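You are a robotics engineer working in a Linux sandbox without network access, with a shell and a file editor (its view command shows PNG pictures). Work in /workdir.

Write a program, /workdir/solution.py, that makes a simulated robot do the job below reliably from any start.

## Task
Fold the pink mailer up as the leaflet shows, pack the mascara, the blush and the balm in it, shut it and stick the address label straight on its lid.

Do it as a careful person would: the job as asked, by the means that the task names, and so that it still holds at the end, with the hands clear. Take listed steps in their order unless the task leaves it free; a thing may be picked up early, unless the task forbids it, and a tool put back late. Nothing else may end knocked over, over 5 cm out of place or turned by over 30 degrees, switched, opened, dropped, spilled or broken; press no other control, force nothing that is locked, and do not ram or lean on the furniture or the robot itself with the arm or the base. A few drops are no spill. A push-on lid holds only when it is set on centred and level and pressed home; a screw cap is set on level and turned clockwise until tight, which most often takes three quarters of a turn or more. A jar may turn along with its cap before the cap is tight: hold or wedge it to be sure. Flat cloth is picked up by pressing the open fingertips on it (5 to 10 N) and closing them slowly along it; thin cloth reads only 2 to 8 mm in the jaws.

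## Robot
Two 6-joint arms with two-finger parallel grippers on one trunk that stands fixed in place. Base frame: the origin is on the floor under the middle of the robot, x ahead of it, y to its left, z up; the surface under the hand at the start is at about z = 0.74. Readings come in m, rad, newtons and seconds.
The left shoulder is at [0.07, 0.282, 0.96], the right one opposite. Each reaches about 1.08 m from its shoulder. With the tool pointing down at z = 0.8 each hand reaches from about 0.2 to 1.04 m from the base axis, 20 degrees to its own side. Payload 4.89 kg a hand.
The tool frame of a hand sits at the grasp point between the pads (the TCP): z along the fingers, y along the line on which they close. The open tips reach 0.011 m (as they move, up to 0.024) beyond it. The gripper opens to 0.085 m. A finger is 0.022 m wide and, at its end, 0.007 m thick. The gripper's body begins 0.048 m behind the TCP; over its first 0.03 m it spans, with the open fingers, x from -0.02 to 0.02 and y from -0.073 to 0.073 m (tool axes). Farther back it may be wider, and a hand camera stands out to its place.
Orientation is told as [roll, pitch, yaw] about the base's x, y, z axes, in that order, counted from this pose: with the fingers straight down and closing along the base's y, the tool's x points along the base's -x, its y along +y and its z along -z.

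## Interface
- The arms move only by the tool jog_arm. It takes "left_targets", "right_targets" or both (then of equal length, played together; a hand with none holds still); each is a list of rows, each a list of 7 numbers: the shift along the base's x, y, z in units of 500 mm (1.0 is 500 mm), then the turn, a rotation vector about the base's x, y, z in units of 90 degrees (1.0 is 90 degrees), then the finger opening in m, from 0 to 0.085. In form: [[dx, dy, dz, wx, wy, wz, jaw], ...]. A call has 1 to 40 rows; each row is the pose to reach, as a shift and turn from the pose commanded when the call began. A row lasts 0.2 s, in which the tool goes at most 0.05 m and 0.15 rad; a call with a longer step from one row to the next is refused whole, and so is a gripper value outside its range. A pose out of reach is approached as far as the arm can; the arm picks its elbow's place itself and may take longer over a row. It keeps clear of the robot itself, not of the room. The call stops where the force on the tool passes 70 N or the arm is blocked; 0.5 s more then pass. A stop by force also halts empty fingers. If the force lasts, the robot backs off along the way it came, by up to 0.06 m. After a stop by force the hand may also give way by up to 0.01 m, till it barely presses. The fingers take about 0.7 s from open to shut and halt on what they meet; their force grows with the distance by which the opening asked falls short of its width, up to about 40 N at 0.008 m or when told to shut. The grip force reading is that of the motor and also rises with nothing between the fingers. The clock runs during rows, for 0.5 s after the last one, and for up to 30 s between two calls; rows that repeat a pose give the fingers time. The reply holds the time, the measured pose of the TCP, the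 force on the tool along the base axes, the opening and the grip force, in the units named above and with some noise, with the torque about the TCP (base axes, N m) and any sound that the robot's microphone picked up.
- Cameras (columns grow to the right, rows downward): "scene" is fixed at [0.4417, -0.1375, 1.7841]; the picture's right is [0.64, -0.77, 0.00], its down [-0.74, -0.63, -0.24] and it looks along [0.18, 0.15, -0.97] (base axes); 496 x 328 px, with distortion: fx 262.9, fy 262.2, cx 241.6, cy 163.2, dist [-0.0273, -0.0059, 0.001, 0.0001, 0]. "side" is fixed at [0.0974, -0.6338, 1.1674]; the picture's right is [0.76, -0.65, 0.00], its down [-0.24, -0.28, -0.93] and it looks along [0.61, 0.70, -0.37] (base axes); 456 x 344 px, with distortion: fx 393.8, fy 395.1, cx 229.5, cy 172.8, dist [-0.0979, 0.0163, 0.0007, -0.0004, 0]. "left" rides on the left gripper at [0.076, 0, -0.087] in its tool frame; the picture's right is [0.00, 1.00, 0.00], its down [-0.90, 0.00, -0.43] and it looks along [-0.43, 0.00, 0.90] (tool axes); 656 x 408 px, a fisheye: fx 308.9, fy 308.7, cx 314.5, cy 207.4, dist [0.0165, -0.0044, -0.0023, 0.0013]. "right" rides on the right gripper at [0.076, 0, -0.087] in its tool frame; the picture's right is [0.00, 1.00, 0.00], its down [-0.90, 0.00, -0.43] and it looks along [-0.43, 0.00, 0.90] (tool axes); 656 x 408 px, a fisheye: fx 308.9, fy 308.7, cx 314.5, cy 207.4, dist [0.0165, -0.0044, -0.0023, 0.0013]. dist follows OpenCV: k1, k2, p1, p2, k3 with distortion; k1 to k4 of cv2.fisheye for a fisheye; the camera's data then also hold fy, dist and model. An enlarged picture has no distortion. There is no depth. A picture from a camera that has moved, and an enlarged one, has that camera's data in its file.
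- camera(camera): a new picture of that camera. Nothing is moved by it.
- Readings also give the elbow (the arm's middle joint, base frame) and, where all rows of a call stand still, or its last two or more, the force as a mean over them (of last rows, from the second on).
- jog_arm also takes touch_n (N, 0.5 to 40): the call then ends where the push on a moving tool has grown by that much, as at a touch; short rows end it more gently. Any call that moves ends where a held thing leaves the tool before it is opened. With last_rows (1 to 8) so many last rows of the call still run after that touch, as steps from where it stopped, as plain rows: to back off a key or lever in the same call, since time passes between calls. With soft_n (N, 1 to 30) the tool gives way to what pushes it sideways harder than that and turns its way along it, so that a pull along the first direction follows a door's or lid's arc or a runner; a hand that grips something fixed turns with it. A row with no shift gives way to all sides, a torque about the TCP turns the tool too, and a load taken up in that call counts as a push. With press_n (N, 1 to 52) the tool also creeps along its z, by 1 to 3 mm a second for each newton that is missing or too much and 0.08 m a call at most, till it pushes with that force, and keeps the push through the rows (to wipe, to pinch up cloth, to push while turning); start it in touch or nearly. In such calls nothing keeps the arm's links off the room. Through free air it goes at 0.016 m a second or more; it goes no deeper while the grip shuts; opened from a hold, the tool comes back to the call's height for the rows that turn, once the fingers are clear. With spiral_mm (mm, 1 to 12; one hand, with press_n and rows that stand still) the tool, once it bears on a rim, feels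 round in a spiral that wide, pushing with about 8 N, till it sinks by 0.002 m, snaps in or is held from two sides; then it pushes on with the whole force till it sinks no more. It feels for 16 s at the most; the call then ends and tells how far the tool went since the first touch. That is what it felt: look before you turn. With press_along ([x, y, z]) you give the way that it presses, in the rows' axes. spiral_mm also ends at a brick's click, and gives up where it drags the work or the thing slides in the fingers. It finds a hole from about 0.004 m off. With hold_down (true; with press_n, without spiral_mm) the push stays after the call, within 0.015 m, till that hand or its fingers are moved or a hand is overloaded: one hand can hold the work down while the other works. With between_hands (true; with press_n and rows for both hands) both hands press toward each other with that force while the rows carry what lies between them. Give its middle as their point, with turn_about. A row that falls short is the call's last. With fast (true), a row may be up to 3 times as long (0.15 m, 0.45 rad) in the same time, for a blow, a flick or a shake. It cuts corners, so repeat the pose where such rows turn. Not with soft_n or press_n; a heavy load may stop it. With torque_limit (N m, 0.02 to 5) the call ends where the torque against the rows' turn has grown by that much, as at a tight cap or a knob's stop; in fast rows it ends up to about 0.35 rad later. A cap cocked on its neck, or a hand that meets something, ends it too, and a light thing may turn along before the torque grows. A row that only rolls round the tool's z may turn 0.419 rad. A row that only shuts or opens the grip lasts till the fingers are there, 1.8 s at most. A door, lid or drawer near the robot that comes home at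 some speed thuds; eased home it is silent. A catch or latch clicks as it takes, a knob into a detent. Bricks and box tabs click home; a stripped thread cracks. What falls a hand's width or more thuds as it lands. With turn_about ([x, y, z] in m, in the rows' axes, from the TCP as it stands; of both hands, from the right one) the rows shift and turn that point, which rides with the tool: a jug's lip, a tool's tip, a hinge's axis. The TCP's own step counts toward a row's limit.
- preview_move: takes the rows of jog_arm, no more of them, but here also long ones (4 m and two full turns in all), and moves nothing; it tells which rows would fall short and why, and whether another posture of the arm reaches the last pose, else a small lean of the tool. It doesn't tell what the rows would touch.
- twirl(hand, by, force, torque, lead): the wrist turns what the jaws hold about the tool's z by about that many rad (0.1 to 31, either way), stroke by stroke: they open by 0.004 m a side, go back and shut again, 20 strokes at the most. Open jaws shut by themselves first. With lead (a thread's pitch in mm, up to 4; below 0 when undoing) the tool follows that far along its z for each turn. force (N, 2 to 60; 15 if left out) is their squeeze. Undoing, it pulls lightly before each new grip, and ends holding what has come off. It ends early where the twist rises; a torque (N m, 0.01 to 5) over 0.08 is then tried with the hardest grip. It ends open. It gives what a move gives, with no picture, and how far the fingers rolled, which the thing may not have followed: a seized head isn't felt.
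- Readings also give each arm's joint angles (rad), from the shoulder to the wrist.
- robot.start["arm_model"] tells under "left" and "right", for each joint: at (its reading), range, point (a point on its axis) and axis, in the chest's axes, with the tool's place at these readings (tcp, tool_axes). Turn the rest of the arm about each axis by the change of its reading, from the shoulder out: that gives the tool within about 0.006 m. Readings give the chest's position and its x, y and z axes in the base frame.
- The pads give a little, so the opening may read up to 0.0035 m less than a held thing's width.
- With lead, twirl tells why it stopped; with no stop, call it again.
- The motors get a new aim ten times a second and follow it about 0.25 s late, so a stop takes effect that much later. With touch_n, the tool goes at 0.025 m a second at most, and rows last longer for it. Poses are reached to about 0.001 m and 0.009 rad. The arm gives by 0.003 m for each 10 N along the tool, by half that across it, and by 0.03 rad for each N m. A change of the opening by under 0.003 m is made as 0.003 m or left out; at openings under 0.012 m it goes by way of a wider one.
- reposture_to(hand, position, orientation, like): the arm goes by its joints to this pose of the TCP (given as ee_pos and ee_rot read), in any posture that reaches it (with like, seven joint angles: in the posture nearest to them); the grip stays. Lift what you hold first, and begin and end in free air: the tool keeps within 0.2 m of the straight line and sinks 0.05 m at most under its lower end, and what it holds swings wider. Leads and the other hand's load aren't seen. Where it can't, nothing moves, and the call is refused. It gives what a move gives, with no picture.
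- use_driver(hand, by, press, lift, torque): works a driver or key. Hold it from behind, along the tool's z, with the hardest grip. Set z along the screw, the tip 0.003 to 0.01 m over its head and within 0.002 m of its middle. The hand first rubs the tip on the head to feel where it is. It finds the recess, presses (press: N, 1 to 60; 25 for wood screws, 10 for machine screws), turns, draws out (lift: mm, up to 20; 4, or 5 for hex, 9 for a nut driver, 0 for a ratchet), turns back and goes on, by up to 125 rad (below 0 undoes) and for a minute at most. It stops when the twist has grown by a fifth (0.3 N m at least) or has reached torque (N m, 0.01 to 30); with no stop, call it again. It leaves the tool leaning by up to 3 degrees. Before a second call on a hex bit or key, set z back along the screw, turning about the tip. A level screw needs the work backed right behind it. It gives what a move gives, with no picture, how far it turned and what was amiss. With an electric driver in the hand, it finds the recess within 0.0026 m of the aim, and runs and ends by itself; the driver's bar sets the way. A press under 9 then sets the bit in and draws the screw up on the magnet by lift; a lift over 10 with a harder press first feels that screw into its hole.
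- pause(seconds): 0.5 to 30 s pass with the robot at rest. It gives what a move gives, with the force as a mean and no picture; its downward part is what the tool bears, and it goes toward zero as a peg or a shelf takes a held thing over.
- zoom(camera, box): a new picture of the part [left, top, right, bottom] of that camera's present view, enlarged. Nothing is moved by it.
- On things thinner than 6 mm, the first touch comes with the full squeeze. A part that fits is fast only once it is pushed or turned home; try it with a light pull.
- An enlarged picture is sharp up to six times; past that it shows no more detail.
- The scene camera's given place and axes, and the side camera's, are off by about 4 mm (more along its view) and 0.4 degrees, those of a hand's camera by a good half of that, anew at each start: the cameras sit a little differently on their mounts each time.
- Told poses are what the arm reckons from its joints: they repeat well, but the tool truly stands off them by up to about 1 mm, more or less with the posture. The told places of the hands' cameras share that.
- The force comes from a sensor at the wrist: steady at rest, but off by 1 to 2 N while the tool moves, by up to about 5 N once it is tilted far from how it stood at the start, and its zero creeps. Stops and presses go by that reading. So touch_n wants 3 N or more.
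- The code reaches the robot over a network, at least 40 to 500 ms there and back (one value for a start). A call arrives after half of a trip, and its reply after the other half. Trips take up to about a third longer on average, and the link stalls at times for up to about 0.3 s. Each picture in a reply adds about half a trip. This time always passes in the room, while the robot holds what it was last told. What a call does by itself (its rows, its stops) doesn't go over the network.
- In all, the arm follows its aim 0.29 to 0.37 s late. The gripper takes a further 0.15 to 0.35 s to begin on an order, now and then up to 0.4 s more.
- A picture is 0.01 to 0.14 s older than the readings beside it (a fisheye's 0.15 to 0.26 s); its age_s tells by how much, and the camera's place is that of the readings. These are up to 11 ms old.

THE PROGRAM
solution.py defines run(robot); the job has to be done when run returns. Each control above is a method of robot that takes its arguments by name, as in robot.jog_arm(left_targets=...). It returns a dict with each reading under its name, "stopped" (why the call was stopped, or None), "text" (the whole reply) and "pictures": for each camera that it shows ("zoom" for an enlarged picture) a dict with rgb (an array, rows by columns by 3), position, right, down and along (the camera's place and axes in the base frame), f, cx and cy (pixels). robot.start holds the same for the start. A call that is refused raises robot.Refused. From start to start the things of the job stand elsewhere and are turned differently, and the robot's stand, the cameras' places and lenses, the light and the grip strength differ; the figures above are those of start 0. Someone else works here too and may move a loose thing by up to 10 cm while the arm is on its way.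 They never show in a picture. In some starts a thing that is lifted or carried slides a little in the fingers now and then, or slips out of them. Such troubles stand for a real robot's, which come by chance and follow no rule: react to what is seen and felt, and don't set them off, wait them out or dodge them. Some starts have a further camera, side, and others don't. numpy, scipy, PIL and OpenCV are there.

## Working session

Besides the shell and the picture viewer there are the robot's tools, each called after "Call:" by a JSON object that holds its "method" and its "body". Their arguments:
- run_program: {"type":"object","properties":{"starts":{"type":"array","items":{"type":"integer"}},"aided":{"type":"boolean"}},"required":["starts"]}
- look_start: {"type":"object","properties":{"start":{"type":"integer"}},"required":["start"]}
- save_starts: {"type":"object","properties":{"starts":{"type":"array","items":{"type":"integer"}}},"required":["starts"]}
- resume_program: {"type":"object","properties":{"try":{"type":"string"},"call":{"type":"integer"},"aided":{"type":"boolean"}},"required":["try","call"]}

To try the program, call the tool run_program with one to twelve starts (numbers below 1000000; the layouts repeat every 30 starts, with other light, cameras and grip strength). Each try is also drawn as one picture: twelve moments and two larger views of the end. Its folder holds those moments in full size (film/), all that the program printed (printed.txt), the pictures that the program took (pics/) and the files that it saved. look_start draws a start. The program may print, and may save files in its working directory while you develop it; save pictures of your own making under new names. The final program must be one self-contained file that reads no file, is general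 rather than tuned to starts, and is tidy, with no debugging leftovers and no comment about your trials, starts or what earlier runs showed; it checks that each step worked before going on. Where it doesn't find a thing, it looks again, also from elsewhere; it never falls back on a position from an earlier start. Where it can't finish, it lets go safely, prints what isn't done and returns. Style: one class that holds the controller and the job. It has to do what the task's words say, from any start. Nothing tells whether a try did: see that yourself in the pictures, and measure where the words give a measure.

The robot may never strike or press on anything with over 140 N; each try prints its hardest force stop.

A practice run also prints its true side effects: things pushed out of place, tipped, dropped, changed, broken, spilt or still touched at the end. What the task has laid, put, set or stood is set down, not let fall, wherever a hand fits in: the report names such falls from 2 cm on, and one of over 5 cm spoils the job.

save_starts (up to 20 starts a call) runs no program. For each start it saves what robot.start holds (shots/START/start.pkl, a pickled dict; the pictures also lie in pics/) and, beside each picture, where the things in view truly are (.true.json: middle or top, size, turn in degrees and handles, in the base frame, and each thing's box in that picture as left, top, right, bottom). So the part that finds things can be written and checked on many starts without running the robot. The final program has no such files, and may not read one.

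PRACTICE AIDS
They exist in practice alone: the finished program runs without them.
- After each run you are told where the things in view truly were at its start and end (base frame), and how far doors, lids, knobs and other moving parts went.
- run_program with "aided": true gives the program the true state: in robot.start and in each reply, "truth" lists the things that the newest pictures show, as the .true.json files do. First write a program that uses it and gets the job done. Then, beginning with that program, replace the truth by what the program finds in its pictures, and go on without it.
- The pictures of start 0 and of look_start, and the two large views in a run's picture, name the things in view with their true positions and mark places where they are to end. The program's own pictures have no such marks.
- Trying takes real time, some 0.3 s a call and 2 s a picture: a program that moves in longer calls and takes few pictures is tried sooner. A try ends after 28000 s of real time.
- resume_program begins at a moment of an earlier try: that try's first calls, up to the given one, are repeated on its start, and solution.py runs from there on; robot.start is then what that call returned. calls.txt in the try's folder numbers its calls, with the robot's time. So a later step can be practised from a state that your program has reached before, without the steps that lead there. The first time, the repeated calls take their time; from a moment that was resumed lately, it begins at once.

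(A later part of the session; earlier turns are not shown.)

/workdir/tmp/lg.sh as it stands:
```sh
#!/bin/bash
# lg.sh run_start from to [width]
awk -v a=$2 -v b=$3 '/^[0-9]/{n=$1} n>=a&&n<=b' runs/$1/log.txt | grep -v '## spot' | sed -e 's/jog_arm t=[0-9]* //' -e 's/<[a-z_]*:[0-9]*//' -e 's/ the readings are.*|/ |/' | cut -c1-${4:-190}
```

```bash
cd /workdir && ls runs/057_start3 runs/057_start3/film; ls runs/057_start3/pics | sed -n 1,400p | tr '\n' ' ' | cut -c1-1500; cat tmp/m.py
```

```text
runs/057_start3:
calls.txt
film
film.png
log.txt
pics
printed.txt
solution.py
state_0.pkl
state_108.pkl
state_120.pkl
state_143.pkl
state_156.pkl
state_202.pkl
state_21.pkl
state_82.pkl

runs/057_start3/film:
00_0s.png
01_22s.png
02_53s.png
03_89s.png
04_121s.png
05_159s.png
06_203s.png
07_256s.png
08_320s.png
09_423s.png
10_526s.png
11_555s.png
000_left.json 000_left.png 000_right.json 000_right.png 000_scene.json 000_scene.png 000_side.json 000_side.png 002_scene.json 002_scene.png 003_left.json 003_left.png 004_right.json 004_right.png 006_scene.json 006_scene.png 007_left.json 007_left.png 008_right.json 008_right.png 010_left.json 010_left.png 011_right.json 011_right.png 014_left.json 014_left.png 015_right.json 015_right.png 019_right.json 019_right.png 023_left.json 023_left.png 024_right.json 024_right.png 036_left.json 036_left.png 037_right.json 037_right.png 049_left.json 049_left.png 050_right.json 050_right.png 062_left.json 062_left.png 063_right.json 063_right.png 075_left.json 075_left.png 076_right.json 076_right.png 087_left.json 087_left.png 088_right.json 088_right.png 101_left.json 101_left.png 102_right.json 102_right.png 113_left.json 113_left.png 114_right.json 114_right.png 132_left.json 132_left.png 133_right.json 133_right.png 146_left.json 146_left.png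 147_right.json 147_right.png 158_left.json 158_left.png 159_right.json 159_right.png 173_left.json 173_left.png 174_right.json 174_right.png 188_left.json 188_left.png 189_right.json 189_right.png 199_left.json 199_left.png 200_right.json 200_right.png 210_left.json 210_left.png 211_right.json 211_right.png 239_left.json 239_left.png 240_right.json 240_right.png 255_left.json 255_left.png 256_right.json 256_right.png 258_scene.json 258_scene.png 259_left.json 259_left.png 260_right.json 260_right.png 262_left.json 262_left.png 263_right.jso
import sys,glob,cv2,numpy as np,os
# usage: m.py [run|last] pattern cols size
run=sys.argv[1]
if run=='last': run=sorted(glob.glob('runs/*'),key=lambda p:int(os.path.basename(p).split('_')[0]))[-1]
else: run=glob.glob(f'runs/{int(run):03d}_*')[0]
f=[]
for pat in sys.argv[2].split(','): f+=glob.glob(f'{run}/{pat}')
f=sorted(x for x in f if '/000_' not in x)
cols=int(sys.argv[3]); w=int(sys.argv[4])
if len(sys.argv)>5: f=eval('f['+sys.argv[5]+']')
ims=[]
for x in f:
    im=cv2.imread(x); k=w/im.shape[1]; im=cv2.resize(im,None,fx=k,fy=k,interpolation=cv2.INTER_AREA)[:,:w]
    if im.mean()<110: im=cv2.convertScaleAbs(im,alpha=min(1.8,115/im.mean()))
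    cv2.putText(im,os.path.basename(x)[:-4],(4,16),0,.5,(0,255,255),1); ims.append(im)
h=max(i.shape[0] for i in ims)
ims=[cv2.copyMakeBorder(i,0,h-i.shape[0],0,w-i.shape[1],0) for i in ims]
while len(ims)%cols: ims.append(np.zeros_like(ims[0]))
cv2.imwrite('tmp/a.png',np.vstack([np.hstack(ims[i:i+cols]) for i in range(0,len(ims),cols)]))
print(run,len(f))
```

```bash
cd /workdir && ls runs/057_start3/pics | tail -30 | tr '\n' ' '; tmp/lg.sh 057_start3 154 203 250 | cut -c1-260
```

```text
255_left.json 255_left.png 256_right.json 256_right.png 258_scene.json 258_scene.png 259_left.json 259_left.png 260_right.json 260_right.png 262_left.json 262_left.png 263_right.json 263_right.png 265_scene.json 265_scene.png 266_left.json 266_left.png 267_right.json 267_right.png 269_left.json 269_left.png 270_right.json 270_right.png 272_scene.json 272_scene.png 273_left.json 273_left.png 274_right.json 274_right.png 154 view_mailer:487 L[-115,53,290] F[0,0,0] w84.7 g0 R[114,48,290] F[0,0,0] w85.1 g0 | M477,21,-89 Fwall=62 Bwall=56 LFear=73 LBear=72 LLwing=29 RFear=71 RBear=69
## look share 0.92 at [478.3, 20.8, 270.8] err 1.3,-0.2,-0.2 Fwall 61/62 Bwall 56/56 LFear 74/73 LBear 71/72 LLwing 29/29 RFear 71/71 RBear 68/69
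## STEP lock the right side wall call 156
157 make_way:276 L[-239,26,303] F[0,0,0] w84.7 g0 R[241,18,304] F[1,0,0] w85.1 g0 | M477,21,-89 Fwall=62 Bwall=56 LFear=73 LBear=72 LLwing=29 RFear=71 RBear=69
158 slide:697 L[-170,13,150] F[1,0,1] w0.0 g34 R[170,12,150] F[1,-1,1] w0.0 g34 | M477,21,-89 Fwall=62 Bwall=56 LFear=73 LBear=72 LLwing=29 RFear=71 RBear=69
159 slide:698 L[-170,13,10] F[2,0,2] w0.0 g34 R[170,11,11] F[1,-1,1] w0.0 g34 | M477,21,-89 Fwall=62 Bwall=56 LFear=73 LBear=72 LLwing=29 RFear=71 RBear=69
160 slide:699 L[-170,13,3] F[1,-3,14] w0.0 g34 R[170,11,3] F[1,-3,12] w0.0 g34 | M477,21,-89 Fwall=62 Bwall=56 LFear=73 LBear=72 LLwing=29 RFear=71 RBear=69
161 slide:701 L[-171,-44,3] F[0,4,12] w0.0 g33 R[171,-54,3] F[2,3,9] w0.0 g34 | M421,20,-90 Fwall=62 Bwall=56 LFear=73 LBear=72 LLwing=29 RFear=71 RBear=69
162 slide:702 L[-171,-47,30] F[1,0,0] w0.0 g34 R[170,-56,30] F[0,-1,0] w0.0 g35 | M420,20,-90 Fwall=62 Bwall=56 LFear=73 LBear=72 LLwing=29 RFear=71 RBear=69
163 rise:270 L[-171,8,267] F[2,0,0] w0.0 g34 R[170,5,267] F[1,0,0] w0.0 g34 | M420,20,-90 Fwall=62 Bwall=56 LFear=73 LBear=72 LLwing=29 RFear=71 RBear=69
164 view_mailer:487 L[-115,51,290] F[0,0,0] w85.1 g0 R[115,50,290] F[1,0,0] w85.1 g0 | M420,20,-90 Fwall=62 Bwall=56 LFear=73 LBear=72 LLwing=29 RFear=71 RBear=69
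## look share 0.93 at [420.5, 20.0, 270.1] err 0.5,-0.0,0.1 Fwall 61/62 Bwall 56/56 LFear 73/73 LBear 71/72 LLwing 29/29 RFear 71/71 RBear 70/69
167 make_way:276 L[-241,80,303] F[0,0,0] w85.1 g0 R[240,79,303] F[0,-1,0] w85.1 g0 | M420,20,-90 Fwall=62 Bwall=56 LFear=73 LBear=72 LLwing=29 RFear=71 RBear=69
168 hold_down:256 R[30,-6,10] F[1,-2,1] w0.0 g35 | M420,20,-90 Fwall=62 Bwall=56 LFear=73 LBear=72 LLwing=29 RFear=71 RBear=69
169 hold_down:257 R[30,-5,7] F[2,-5,24] w0.0 g33 | M420,20,-90 Fwall=62 Bwall=56 LFear=73 LBear=72 LLwing=29 RFear=71 RBear=69
170 raise_flap:848 L[-222,-43,108] F[2,0,1] w0.0 g30 R[30,-5,7] F[3,-5,24] w0.0 g33 | M420,20,-90 Fwall=62 Bwall=56 LFear=73 LBear=72 LLwing=29 LOwall=40 RFear=71 RBear=69
171 raise_flap:848 L[-230,-44,170] F[3,0,2] w0.0 g30 R[30,-5,7] F[3,-4,24] w0.0 g33 | M420,20,-90 Fwall=62 Bwall=56 LFear=73 LBear=72 LLwing=29 LOwall=40 RFear=71 RBear=69
172 let_go:262 L[-230,-44,170] F[2,0,2] w0.0 g30 R[30,-5,43] F[1,0,0] w0.0 g35 | M420,20,-90 Fwall=62 Bwall=56 LFear=73 LBear=72 LLwing=29 LOwall=40 RFear=71 RBear=69
173 rise:270 L[-230,-44,270] F[3,0,2] w0.0 g30 R[30,-6,267] F[1,-1,1] w0.0 g34 | M420,20,-90 Fwall=62 Bwall=56 LFear=73 LBear=72 LLwing=29 LOwall=40 RFear=71 RBear=69
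174 view_mailer:487 L[-115,50,290] F[0,0,0] w85.1 g0 R[115,50,290] F[0,0,0] w85.1 g0 | M420,20,-90 Fwall=62 Bwall=56 LFear=73 LBear=72 LLwing=29 LOwall=40 RFear=71 RBear=69
## look share 0.93 at [420.8, 20.1, 270.1] err 0.8,0.1,0.1 Fwall 61/62 Bwall 56/56 LFear 76/73 LBear 71/72 LLwing 29/29 LOwall 42/40 RFear 71/71 RBear 72/69
177 make_way:276 L[-240,80,303] F[0,0,0] w85.1 g0 R[240,78,303] F[0,0,1] w85.1 g0 | M420,20,-90 Fwall=62 Bwall=56 LFear=73 LBear=72 LLwing=29 LOwall=40 RFear=71 RBear=69
178 hold_down:256 L[-30,-5,10] F[2,0,1] w0.0 g34 | M420,20,-90 Fwall=62 Bwall=56 LFear=73 LBear=72 LLwing=29 LOwall=40 RFear=71 RBear=69
179 hold_down:257 L[-30,-5,7] F[0,-5,24] w0.0 g33 | M420,20,-90 Fwall=62 Bwall=56 LFear=73 LBear=72 LLwing=29 LOwall=40 RFear=71 RBear=69
180 lock_side:890 L[-30,-5,7] F[1,-5,25] w0.0 g33 R[91,-15,79] F[1,0,4] w64.2 g1 | M420,20,-90 Fwall=61 Bwall=56 LFear=73 LBear=72 LLwing=29 LOwall=40 RFear=114 RBear=113 ROwall=101 RWtop=27 RIwall=36
181 let_go:262 L[-30,-5,43] F[2,0,1] w0.0 g34 R[92,-15,79] F[1,0,3] w64.2 g1 | M421,20,-90 Fwall=61 Bwall=56 LFear=73 LBear=72 LLwing=29 LOwall=40 RFear=114 RBear=113 ROwall=101 RWtop=27 RIwall=36
182 lock_side:893 L[-30,-6,113] F[2,0,1] w0.0 g34 R[92,-15,78] F[2,0,3] w63.8 g0 | M421,20,-90 Fwall=61 Bwall=56 LFear=73 LBear=72 LLwing=29 LOwall=40 RFear=114 RBear=113 ROwall=101 RWtop=28 RIwall=37
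183 draw_walls_upright:871 L[-114,0,74] F[0,0,0] w80.6 g0 R[92,-15,78] F[2,0,3] w63.8 g0 | M421,20,-90 Fwall=61 Bwall=56 LFear=73 LBear=72 LLwing=29 LOwall=40 RFear=114 RBear=113 ROwall=101 RWtop=28 RIwall=37
184 draw_walls_upright:872 L[-101,1,47] F[-1,-1,14] w27.4 g1 | M420,20,-90 Fwall=61 Bwall=56 LFear=87 LBear=86 LLwing=21 LOwall=35 RWtop=36 RIwall=38
185 lock_side:898 L[-101,1,49] F[-1,0,5] w26.2 g0 R[79,-22,39] F[0,0,1] w50.9 g1 STOP stopped in row 13 (right hand): the held thing left the tool; the commanded pose is now the measured one | M420,20,-90 Fwall=61 Bwall=56 LFear=87 LBear=86 LLwing=21
186 lock_side:898 L[-101,1,49] F[-1,1,5] w26.2 g0 R[79,-22,36] F[0,0,2] w50.5 g1 | M420,20,-90 Fwall=61 Bwall=56 LFear=87 LBear=86 LLwing=21 LOwall=35 RWtop=69 RIwall=57
187 lock_side:898 L[-101,1,50] F[-1,0,4] w26.2 g0 R[85,-27,17] F[0,0,1] w36.1 g1 STOP stopped in row 7 (right hand): the held thing left the tool; the commanded pose is now the measured one | M420,22,-90 Fwall=61 Bwall=56 LBear=87 LLwing=21 LOwall=35
188 lock_side:898 L[-100,1,50] F[0,0,4] w25.8 g0 R[91,-28,12] F[-3,0,4] w26.2 g6 | M420,20,-90 Fwall=61 Bwall=56 LFear=86 LBear=85 LLwing=21 LOwall=35 RWtop=96 RIwall=65
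189 lock_side:898 L[-100,1,51] F[0,-1,6] w25.8 g0 R[101,-28,13] F[2,-1,2] w12.2 g8 | M420,17,-90 Fwall=61 Bwall=56 LFear=85 LBear=80 LLwing=21 LOwall=31 RWtop=70 RIwall=108
190 grip:251 L[-101,1,51] F[-1,0,5] w25.8 g0 R[101,-28,13] F[3,-1,4] w9.1 g16 | M420,18,-90 Fwall=61 Bwall=56 LFear=86 LBear=81 LLwing=21 LOwall=31 RWtop=70 RIwall=110
191 seat_tabs:914 L[104,30,86] F[5,0,4] w0.0 g32 R[100,-28,14] F[0,0,3] w9.1 g15 | M420,20,-90 Fwall=87 Bwall=84 LFear=86 LBear=81 LLwing=21 LOwall=31 RWtop=70 RIwall=110
192 seat_tabs:916 L[104,30,71] F[4,-1,18] w0.0 g32 | M420,20,-90 Fwall=87 Bwall=83 LFear=86 LBear=81 LLwing=21 LOwall=31 RWtop=71 RIwall=109
193 grip:251 L[104,30,70] F[4,-1,17] w0.0 g33 R[100,-28,14] F[0,0,0] w25.5 g0 | M420,20,-90 Fwall=84 Bwall=83 LFear=86 LBear=81 LLwing=21 LOwall=31 RWtop=75 RIwall=104
194 seat_tabs:919 L[-150,-20,187] F[1,0,1] w0.0 g32 | M420,20,-90 Fwall=84 Bwall=84 LFear=86 LBear=81 LLwing=22 LOwall=31 RWtop=76 RIwall=104
195 seat_tabs:920 R[99,-10,85] F[0,-1,0] w0.0 g35 | M420,20,-90 Fwall=84 Bwall=84 LFear=86 LBear=81 LLwing=22 LOwall=31 RWtop=76 RIwall=104
196 seat_tabs:922 R[99,-10,73] F[0,0,1] w0.0 g35 | M420,20,-90 Fwall=84 Bwall=84 LFear=86 LBear=81 LLwing=22 LOwall=31 RWtop=76 RIwall=104
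197 seat_tabs:923 R[98,-10,67] F[0,0,3] w0.0 g34 STOP stopped in row 6 (right hand): the force on the tool changed by as much as was asked; the commanded pose now lheard: click, click | M420,20,-90 Fwall=86 Bwall=86 LFear=86 LBear=81 LLwing=22 LOwall
198 seat_tabs:924 R[100,-10,84] F[0,0,0] w0.0 g34 | M420,20,-90 Fwall=86 Bwall=86 LFear=86 LBear=81 LLwing=22 LOwall=31 RWtop=82 RIwall=98
199 rise:270 L[-150,-20,267] F[2,0,0] w0.0 g32 R[100,-11,266] F[1,0,0] w0.0 g35 | M420,20,-90 Fwall=86 Bwall=86 LFear=86 LBear=81 LLwing=22 LOwall=31 RWtop=82 RIwall=98
200 view_mailer:487 L[-115,50,290] F[1,0,0] w85.1 g0 R[116,50,290] F[0,0,0] w85.1 g0 | M420,20,-90 Fwall=86 Bwall=86 LFear=86 LBear=73 LLwing=22 LOwall=31 RWtop=82 RIwall=98
## look share 0.87 at [420.6, 20.3, 269.4] err 0.6,0.3,-0.6 Fwall 86/86 Bwall 85/86 LFear 75/86 LBear 71/73 LLwing 21/22 LOwall 24/31 RWtop 90/82 RIwall 90/98
## STEP lock the left side wall call 202
203 make_way:276 L[-240,77,303] F[0,0,0] w85.1 g0 R[240,82,303] F[0,0,0] w85.1 g0 | M420,20,-90 Fwall=86 Bwall=86 LFear=86 LBear=73 LLwing=22 LOwall=31 RWtop=82 RIwall=98
```

View /workdir/runs/057_start3/film.png

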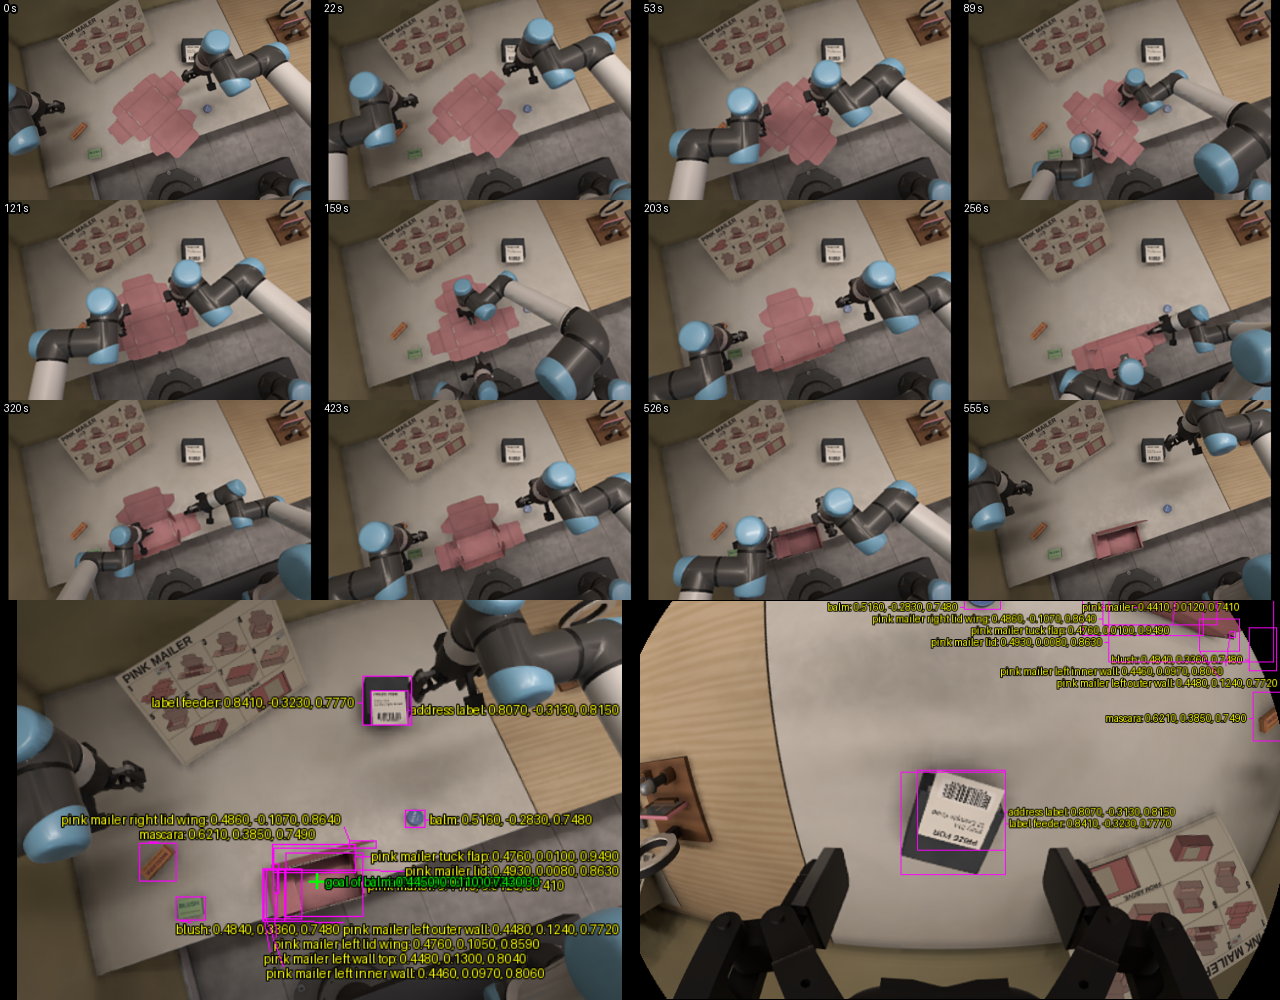

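```bash
cd /workdir && for s in 8 10; do echo == $s; grep '^##' runs/057_start$s/log.txt | grep -v '## spot' | cut -c1-150 | sed -e 's/ [A-Z][A-Za-z]* [0-9-]*\/[0-9-]*//g' | awk '{printf "%s;", $0} END{print ""}' | sed -e 's/## //g' | cut -c1-3800; done; cat tmp/ed.py
```

```text
== 8
STEP find everything call 0;calib True {'scene': [0.0, 0.0, 0.0, 0.0, 0.0, 0.0], 'left': [-1.21, 1.06, 1.53, -0.32, 0.04, 0.03], 'right': [2.27, 2.89, -1.34, -0.05, -0.27, 0.1;measure label [ 0.9  1.  -0.5] 0.52;locate label [ 744.9 -375.   -85.5] err 1.9,1.0,0.5;edge 499.47636514245784 work_y 20;STEP make room for the mailer call 13;measure balm [ 1.  -1.1 -0. ] 0.75;locate balm [ 665.  -389.1  -90. ] err 1.0,0.9,34.0;measure balm [-0.1  1.3 -0.9] 0.41;look share 0.95 at [785.4, 0.3, 153.7] err 0.4,1.3,-0.3;STEP fold the front wall up call 28;look share 0.94 at [671.9, 67.7, 157.7] err -0.1,0.7,-0.3;look share 0.97 at [641.9, 71.0, 198.2] err -0.1,1.0,0.2;look share 0.98 at [605.9, 38.4, 252.2] err -0.1,0.4,0.2;look share 0.97 at [600.4, 18.4, 272.3] err 0.4,1.4,0.3;look share 0.97 at [599.8, 20.0, 270.1] err -0.2,1.0,0.1;look share 0.99 at [601.4, 20.2, 269.9] err 0.4,1.2,-0.1;STEP raise the back wall call 89;look share 0.99 at [517.9, 20.1, 270.1] err -0.1,1.1,0.1;look share 0.97 at [517.6, 19.4, 270.1] err 0.6,1.4,0.1;STEP fold the back wall up call 115;look share 0.95 at [518.1, 19.0, 270.1] err 0.1,1.0,0.1;STEP fold the right ears in call 127;look share 0.96 at [518.1, 19.9, 270.5] err 0.1,0.9,-0.5;STEP fold the left ears in call 140;look share 0.93 at [518.0, 19.6, 270.5] err -0.0,0.6,-0.5;STEP lock the right side wall call 153;look share 0.94 at [518.2, 19.5, 270.5] err 0.2,1.5,-0.5 RBear;look share 0.92 at [517.1, 21.3, 269.7] err -0.9,0.3,-0.3;STEP lock the left side wall call 188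;look share 0.88 at [523.5, 18.1, 274.4] err -0.5,0.1,-0.6;STEP crease the tuck flap call 210;look share 0.96 at [639.8, 20.9, -90.1] err -0.2,0.9,-0.1 lid -24/-24;STEP pack the blush call 225;measure blush [0.9 2.7 5.9] 0.98;locate blush [564.9 342.7 -44.1] err 0.9,1.7,-0.1;measure blush [-1.5  1.   0.2] 0.69;look share 0.97 at [639.8, 21.0, -90.1] err -0.2,1.0,-0.1 lid -25/-24;STEP pack the mascara call 240;measure mascara [ 2.8 -3.6  3.2] 0.93;locate mascara [ 762.8  312.4 -156.8] err 1.8,0.4,-0.8;measure mascara [ 0.3 -0.2 -0. ] 0.82;look share 0.95 at [640.2, 19.1, -90.1] err 0.2,1.1,-0.1 lid -24/-24;STEP pack the balm call 255;measure balm [ 1.2  0.6 -0. ] 0.74;locate balm [ 609.2 -419.4  -90. ] err 1.2,0.6,35.0;measure balm [ 5.3  0.7 -0. ] 0.47;look share 0.95 at [640.3, 18.8, -90.1] err 0.3,0.8,-0.1 lid -24/-24;STEP shut the lid call 270;look share 0.99 at [638.0, 19.3, -89.8] err 0.0,0.3,0.2 lid 83/89;STEP lay the label on the lid call 286;measure label [ 0.9  1.6 -0.6] 0.58;locate label [ 744.9 -374.4  -85.6] err 1.9,1.6,0.4;look share 0.98 at [636.4, 19.1, -89.7] err 0.4,0.1,0.3 lid 83/89;STEP press the label on call 305;
== 10
STEP find everything call 0;calib True {'scene': [0.0, 0.0, 0.0, 0.0, 0.0, 0.0], 'left': [-0.13, 0.28, 3.58, -0.08, -0.1, 0.1], 'right': [3.6, 2.03, 4.74, -0.01, -0.0, -0.21]};measure label [ 3.  -0.8 -1.1] 0.58;locate label [ 671.  -380.8 -101.1] err 1.0,0.2,-0.1;edge 399.90959226780103 work_y 20;STEP make room for the mailer call 13;measure mascara [ 2.  -1.4  0.1] 0.82;locate mascara [ 818.   242.6 -139.9] err -0.0,-0.4,0.1;measure mascara [ 0.3 -0.4 -0. ] 0.79;look share 0.98 at [586.3, 13.9, -115.5] err 0.3,-0.1,0.5;STEP fold the front wall up call 28;look share 0.94 at [502.3, 38.9, -110.4] err 0.3,-0.1,-0.4;look share 0.98 at [501.0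, 18.1, -87.6] err 0.0,0.1,0.4;look share 0.97 at [500.2, 20.1, -90.0] err 0.2,0.1,-0.0;look share 0.99 at [501.6, 20.3, -90.1] err 0.6,0.3,-0.1;STEP raise the back wall call 69;look share 0.98 at [419.1, 20.2, -90.2] err 0.1,0.2,-0.2;look share 0.96 at [417.2, 19.2, -90.7] err 0.2,0.2,0.3;STEP fold the back wall up call 95;look share 0.94 at [417.8, 19.2, -90.6] err 0.8,0.2,0.4;STEP fold the right ears in call 107;look share 0.97 at [475.9, 21.3, -89.3] err 0.9,0.3,-0.3;look share 0.97 at [476.5, 22.2, -88.7] err 0.5,0.2,0.3;STEP fold the left ears in call 130;look share 0.98 at [476.7, 21.8, -88.7] err -0.3,-0.2,0.3;STEP lock the right side wall call 143;look share 0.95 at [417.9, 19.7, -90.0] err -0.1,-0.3,-0.0;look share 0.93 at [418.4, 20.0, -90.1] err 0.4,-0.0,-0.1 RBe;look share 0.85 at [418.3, 20.5, -90.6] err -0.7,-0.5,-0.6;STEP lock the left side wall call 189;look share 0.76 at [430.2, 22.8, -84.1] err 4.2,-0.2,-1.1;STEP crease the tuck flap call 211;look share 0.98 at [636.4, 19.0, -90.0] err 0.4,0.0,0.0 lid -25/-24;STEP pack the blush call 226;measure blush [ 1.2 -1.6 -7.2] 0.91;locate blush [ 673.2  366.4 -147.2] err 1.2,-0.6,-0.2;measure blush [0.4 0.5 0.3] 0.74;look share 0.97 at [636.6, 19.0, -90.0] err 0.6,0.0,0.0 lid -25/-24;STEP pack the mascara call 241;measure mascara [-0.4 -0.3 -0.5] 0.91;locate mascara [ 799.6  279.7 -140.5] err 0.6,-0.3,-0.5;measure mascara [ 0.5  0.2 -0.1] 0.92;look share 0.98 at [636.9, 17.8, -89.9] err 0.9,-0.2,0.1 lid -25/-24;STEP pack the balm call 256;measure balm [ 1.9 -0.7  0.1] 0.74;locate balm [ 545.9 -380.7  -89.9] err -0.1,0.3,7.1;measure balm [ 4.9 -0.3  0.1] 0.43;look share 0.97 at [636.9, 20.0, -90.1] err 0.9,0.0,-0.1 lid -25/-23;STEP shut the lid call 271;look share 0.96 at [638.5, 18.4, -90.2] err 1.5,-0.6,-0.2;STEP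 lay the label on the lid call 287;measure label [ 3.4 -0.8 -1. ] 0.58;locate label [ 671.4 -380.8 -101. ] err 1.4,0.2,0.0;look share 0.97 at [637.4, 18.8, -90.5] err 1.4,-0.2,-0.5;STEP press the label on call 306;
def rep(f,*pairs):
    p='/workdir/src/'+f; import glob; p=glob.glob(p+'*')[0]; s=open(p).read()
    for a,b in zip(pairs[::2],pairs[1::2]):
        assert s.count(a)==1,(f,s.count(a),a); s=s.replace(a,b)
    open(p,'w').write(s)
def fun(f,name,new):
    """replace one method"""
    import glob,re; p=glob.glob('/workdir/src/'+f+'*')[0]; s=open(p).read()
    m=re.search(r'(    @staticmethod\n)?    def '+name+r'\(.*?(?=\n    @static|\n    def |\n    # ---|\n\ndef run|\Z)',s,re.S); assert m,name
    open(p,'w').write(s[:m.start()]+new.strip('\n')+'\n'+s[m.end():] if new.strip() else s[:m.start()]+s[m.end()+1:])
```

```bash
cd /workdir && tmp/lg.sh 057_start10 192 210 260 | sed -e 's/ STOP stopped.*| / STOP | /' | cut -c1-220; tmp/lg.sh 057_start8 191 208 300 | sed -e 's/ STOP stopped.*| / STOP | /'| cut -c1-200
```

```text
192 hold_down:257 R[29,-4,7] F[1,-3,26] w0.0 g34 | M419,21,-90 Fwall=86 Bwall=86 LFear=76 LBear=76 LLwing=12 LOwall=34 RWtop=85 RIwall=95
193 lock_side:890 L[-92,-15,79] F[-1,1,2] w64.4 g0 R[29,-4,7] F[1,-2,23] w0.0 g34 | M419,21,-90 Fwall=87 Bwall=86 LBear=76 LLwing=12 LWtop=61 LIwall=13 RWtop=85 RIwall=95
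194 let_go:262 R[30,-5,42] F[-1,0,0] w0.0 g36 | M419,17,-90 Fwall=87 Bwall=86 LLwing=12 LWtop=64 LIwall=12 RWtop=85 RIwall=95
195 lock_side:893 R[30,-5,112] F[-1,0,0] w0.0 g35 | M419,17,-90 Fwall=87 Bwall=86 LLwing=12 LWtop=64 LIwall=11 RWtop=85 RIwall=95
196 lock_side:898 L[-79,-22,35] F[1,0,3] w51.5 g1 | M416,10,-90 Fwall=87 Bwall=86 LLwing=12 LWtop=99 LIwall=32 RWtop=85 RIwall=95
197 lock_side:898 L[-92,-27,13] F[3,-2,7] w24.5 g4 | M413,19,-91 Fwall=87 Bwall=86 LLwing=12 LIwall=73 RWtop=85 RIwall=95
198 lock_side:898 L[-100,-28,13] F[1,0,3] w9.4 g9 | M413,20,-91 Fwall=87 Bwall=86 LLwing=12 LWtop=71 LIwall=109 RWtop=85 RIwall=95
199 grip:251 L[-100,-28,13] F[1,0,4] w9.4 g20 | M413,20,-91 Fwall=87 Bwall=86 LLwing=12 LWtop=71 LIwall=109 RWtop=85 RIwall=95
200 seat_tabs:914 L[-100,-27,13] F[0,0,5] w9.7 g20 R[-102,30,79] F[0,0,2] w0.0 g35 | M414,21,-90 Fwall=87 Bwall=86 lid=-6 LLwing=12 LWtop=71 LIwall=109 RWtop=85 RIwall=95
201 seat_tabs:916 L[-100,-28,12] F[-1,3,1] w9.7 g21 R[-102,30,70] F[3,-3,31] w0.0 g35 | M414,21,-90 Fwall=87 Bwall=86 lid=-7 LLwing=12 LWtop=77 LIwall=103 RWtop=85 RIwall=95
202 grip:251 L[-100,-28,12] F[0,0,0] w25.6 g0 R[-102,30,69] F[3,-1,26] w0.0 g35heard: click, click | M415,21,-90 tilt1 Fwall=88 Bwall=85 lid=-7 LLwing=12 LWtop=95 LIwall=86 RWtop=85 RIwall=95
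203 seat_tabs:919 R[150,-20,180] F[-2,1,0] w0.0 g36 | M426,23,-83 lid=-7 LLwing=12 LWtop=94 LIwall=86 RWtop=84 RIwall=95
204 seat_tabs:920 L[-99,-10,83] F[0,-1,0] w0.0 g36 | M426,23,-83 LLwing=12 LWtop=94 LIwall=86 RWtop=84 RIwall=95
205 seat_tabs:922 L[-99,-10,74] F[0,0,0] w0.0 g36 | M426,23,-83 LLwing=12 LWtop=94 LIwall=86 RWtop=84 RIwall=95
206 seat_tabs:923 L[-99,-9,66] F[0,0,3] w0.0 g34 STOP | M426,23,-84 LLwing=12 LWtop=94 LIwall=86 RWtop=84 RIwall=95
207 seat_tabs:924 L[-100,-11,84] F[0,0,-1] w0.0 g36 | M426,23,-83 LLwing=12 LWtop=94 LIwall=86 RWtop=84 RIwall=95
208 rise:270 L[-100,-11,265] F[0,0,0] w0.0 g36 R[150,-20,267] F[-1,0,0] w0.0 g36 | M426,23,-83 LLwing=12 LWtop=94 LIwall=86 RWtop=84 RIwall=95
209 view_mailer:487 L[-116,48,290] F[0,0,0] w85.0 g0 R[115,51,290] F[0,-1,1] w85.3 g0 | M426,23,-83 LLwing=12 LWtop=94 LIwall=86 RWtop=84 RIwall=95
## look share 0.76 at [430.2, 22.8, -84.1] err 4.2,-0.2,-1.1 Fwall 85/89 LLwing 16/12
## STEP crease the tuck flap call 211
191 hold_down:257 R[30,-4,6] F[1,-2,25] w0.0 g29 | M518,21,-90 Fwall=87 Bwall=86 LFear=73 LBear=71 LLwing=14 LOwall=30 RWtop=92 RIwall=87
192 lock_side:890 L[-92,-15,78] F[-1,0,2] w64.4 g1 R[30,-4,6] F[1,-1,25] w0.0 g29 | M519,21,-91 Fwall=87 Bwall=86 LBear=71 LLwing=14 LOwall=86 LWtop=72 LIwall=11
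193 let_go:262 R[30,-5,40] F[0,1,-1] w0.0 g31 | M519,21,-91 Fwall=87 Bwall=86 LBear=71 LLwing=14 LOwall=85 LWtop=72 LIwall=10
194 lock_side:893 R[30,-5,110] F[1,2,-2] w0.0 g31 | M519,21,-91 Fwall=87 Bwall=86 LLwing=14 LOwall=85 LWtop=73 LIwall=10
195 lock_side:898 L[-79,-22,36] F[0,1,2] w51.6 g1 | M516,19,-90 Fwall=87 Bwall=86 LLwing=14 LWtop=99 LIwall=25
196 lock_side:898 L[-91,-27,14] F[2,0,6] w26.1 g6 | M514,20,-90 Fwall=87 Bwall=86 LLwing=14 LWtop=97 LIwall=65
197 lock_side:898 L[-99,-28,14] F[1,0,5] w9.3 g8 | M513,21,-90 Fwall=87 Bwall=86 LLwing=14 LWtop=71 LIwall=109
198 grip:251 L[-100,-28,14] F[0,0,4] w9.3 g25 | M514,21,-90 Fwall=87 Bwall=86 LLwing=14 LWtop=73 LIwall=107
199 seat_tabs:914 L[-100,-28,14] F[1,1,3] w9.6 g25 R[-101,29,79] F[2,3,-1] w0.0 g31 | M515,21,-89 Fwall=87 Bwall=86 lid=-6 LLwing=14 LWtop=73 LIwall=107
200 seat_tabs:916 L[-100,-28,14] F[0,2,3] w9.6 g26 R[-102,30,69] F[5,1,24] w0.0 g31 | M515,21,-90 Fwall=87 Bwall=86 lid=-7 LLwing=14 LWtop=74 LIwall=106
201 grip:251 L[-100,-28,14] F[0,0,0] w25.2 g0 R[-102,30,68] F[4,2,19] w0.0 g31heard: click, click | M515,21,-89 Fwall=88 Bwall=86 lid=-7 LLwing=14 LWtop=93 LIwall=86
202 seat_tabs:919 R[150,-20,180] F[0,1,-1] w0.0 g32 | M524,18,-85 lid=-7 LLwing=14 LWtop=93 LIwall=86
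203 seat_tabs:920 L[-99,-10,85] F[0,0,0] w0.0 g28 | M524,18,-85 LLwing=14 LWtop=93 LIwall=86
204 seat_tabs:922 L[-99,-9,73] F[0,0,0] w0.0 g28 | M524,18,-85 LLwing=14 LWtop=93 LIwall=86
205 seat_tabs:923 L[-98,-9,65] F[0,0,4] w0.0 g29 STOP | M524,18,-85 LLwing=14 LWtop=93 LIwall=86
206 seat_tabs:924 L[-99,-11,84] F[0,0,0] w0.0 g28 | M524,18,-85 LLwing=14 LWtop=93 LIwall=86
207 rise:270 L[-99,-11,265] F[-1,1,0] w0.0 g28 R[150,-20,268] F[0,1,-2] w0.0 g32 | M524,18,-85 LLwing=14 LWtop=93 LIwall=86
208 view_mailer:487 L[-116,49,289] F[0,-1,-1] w84.7 g0 R[115,50,290] F[0,0,0] w84.7 g0 | M524,18,-85 LLwing=14 LWtop=93 LIwall=86
## look share 0.88 at [523.5, 18.1, 274.4] err -0.5,0.1,-0.6 Fwall 89/89 Bwall 88/89 LLwing 15/14
## STEP crease the tuck flap call 210
```

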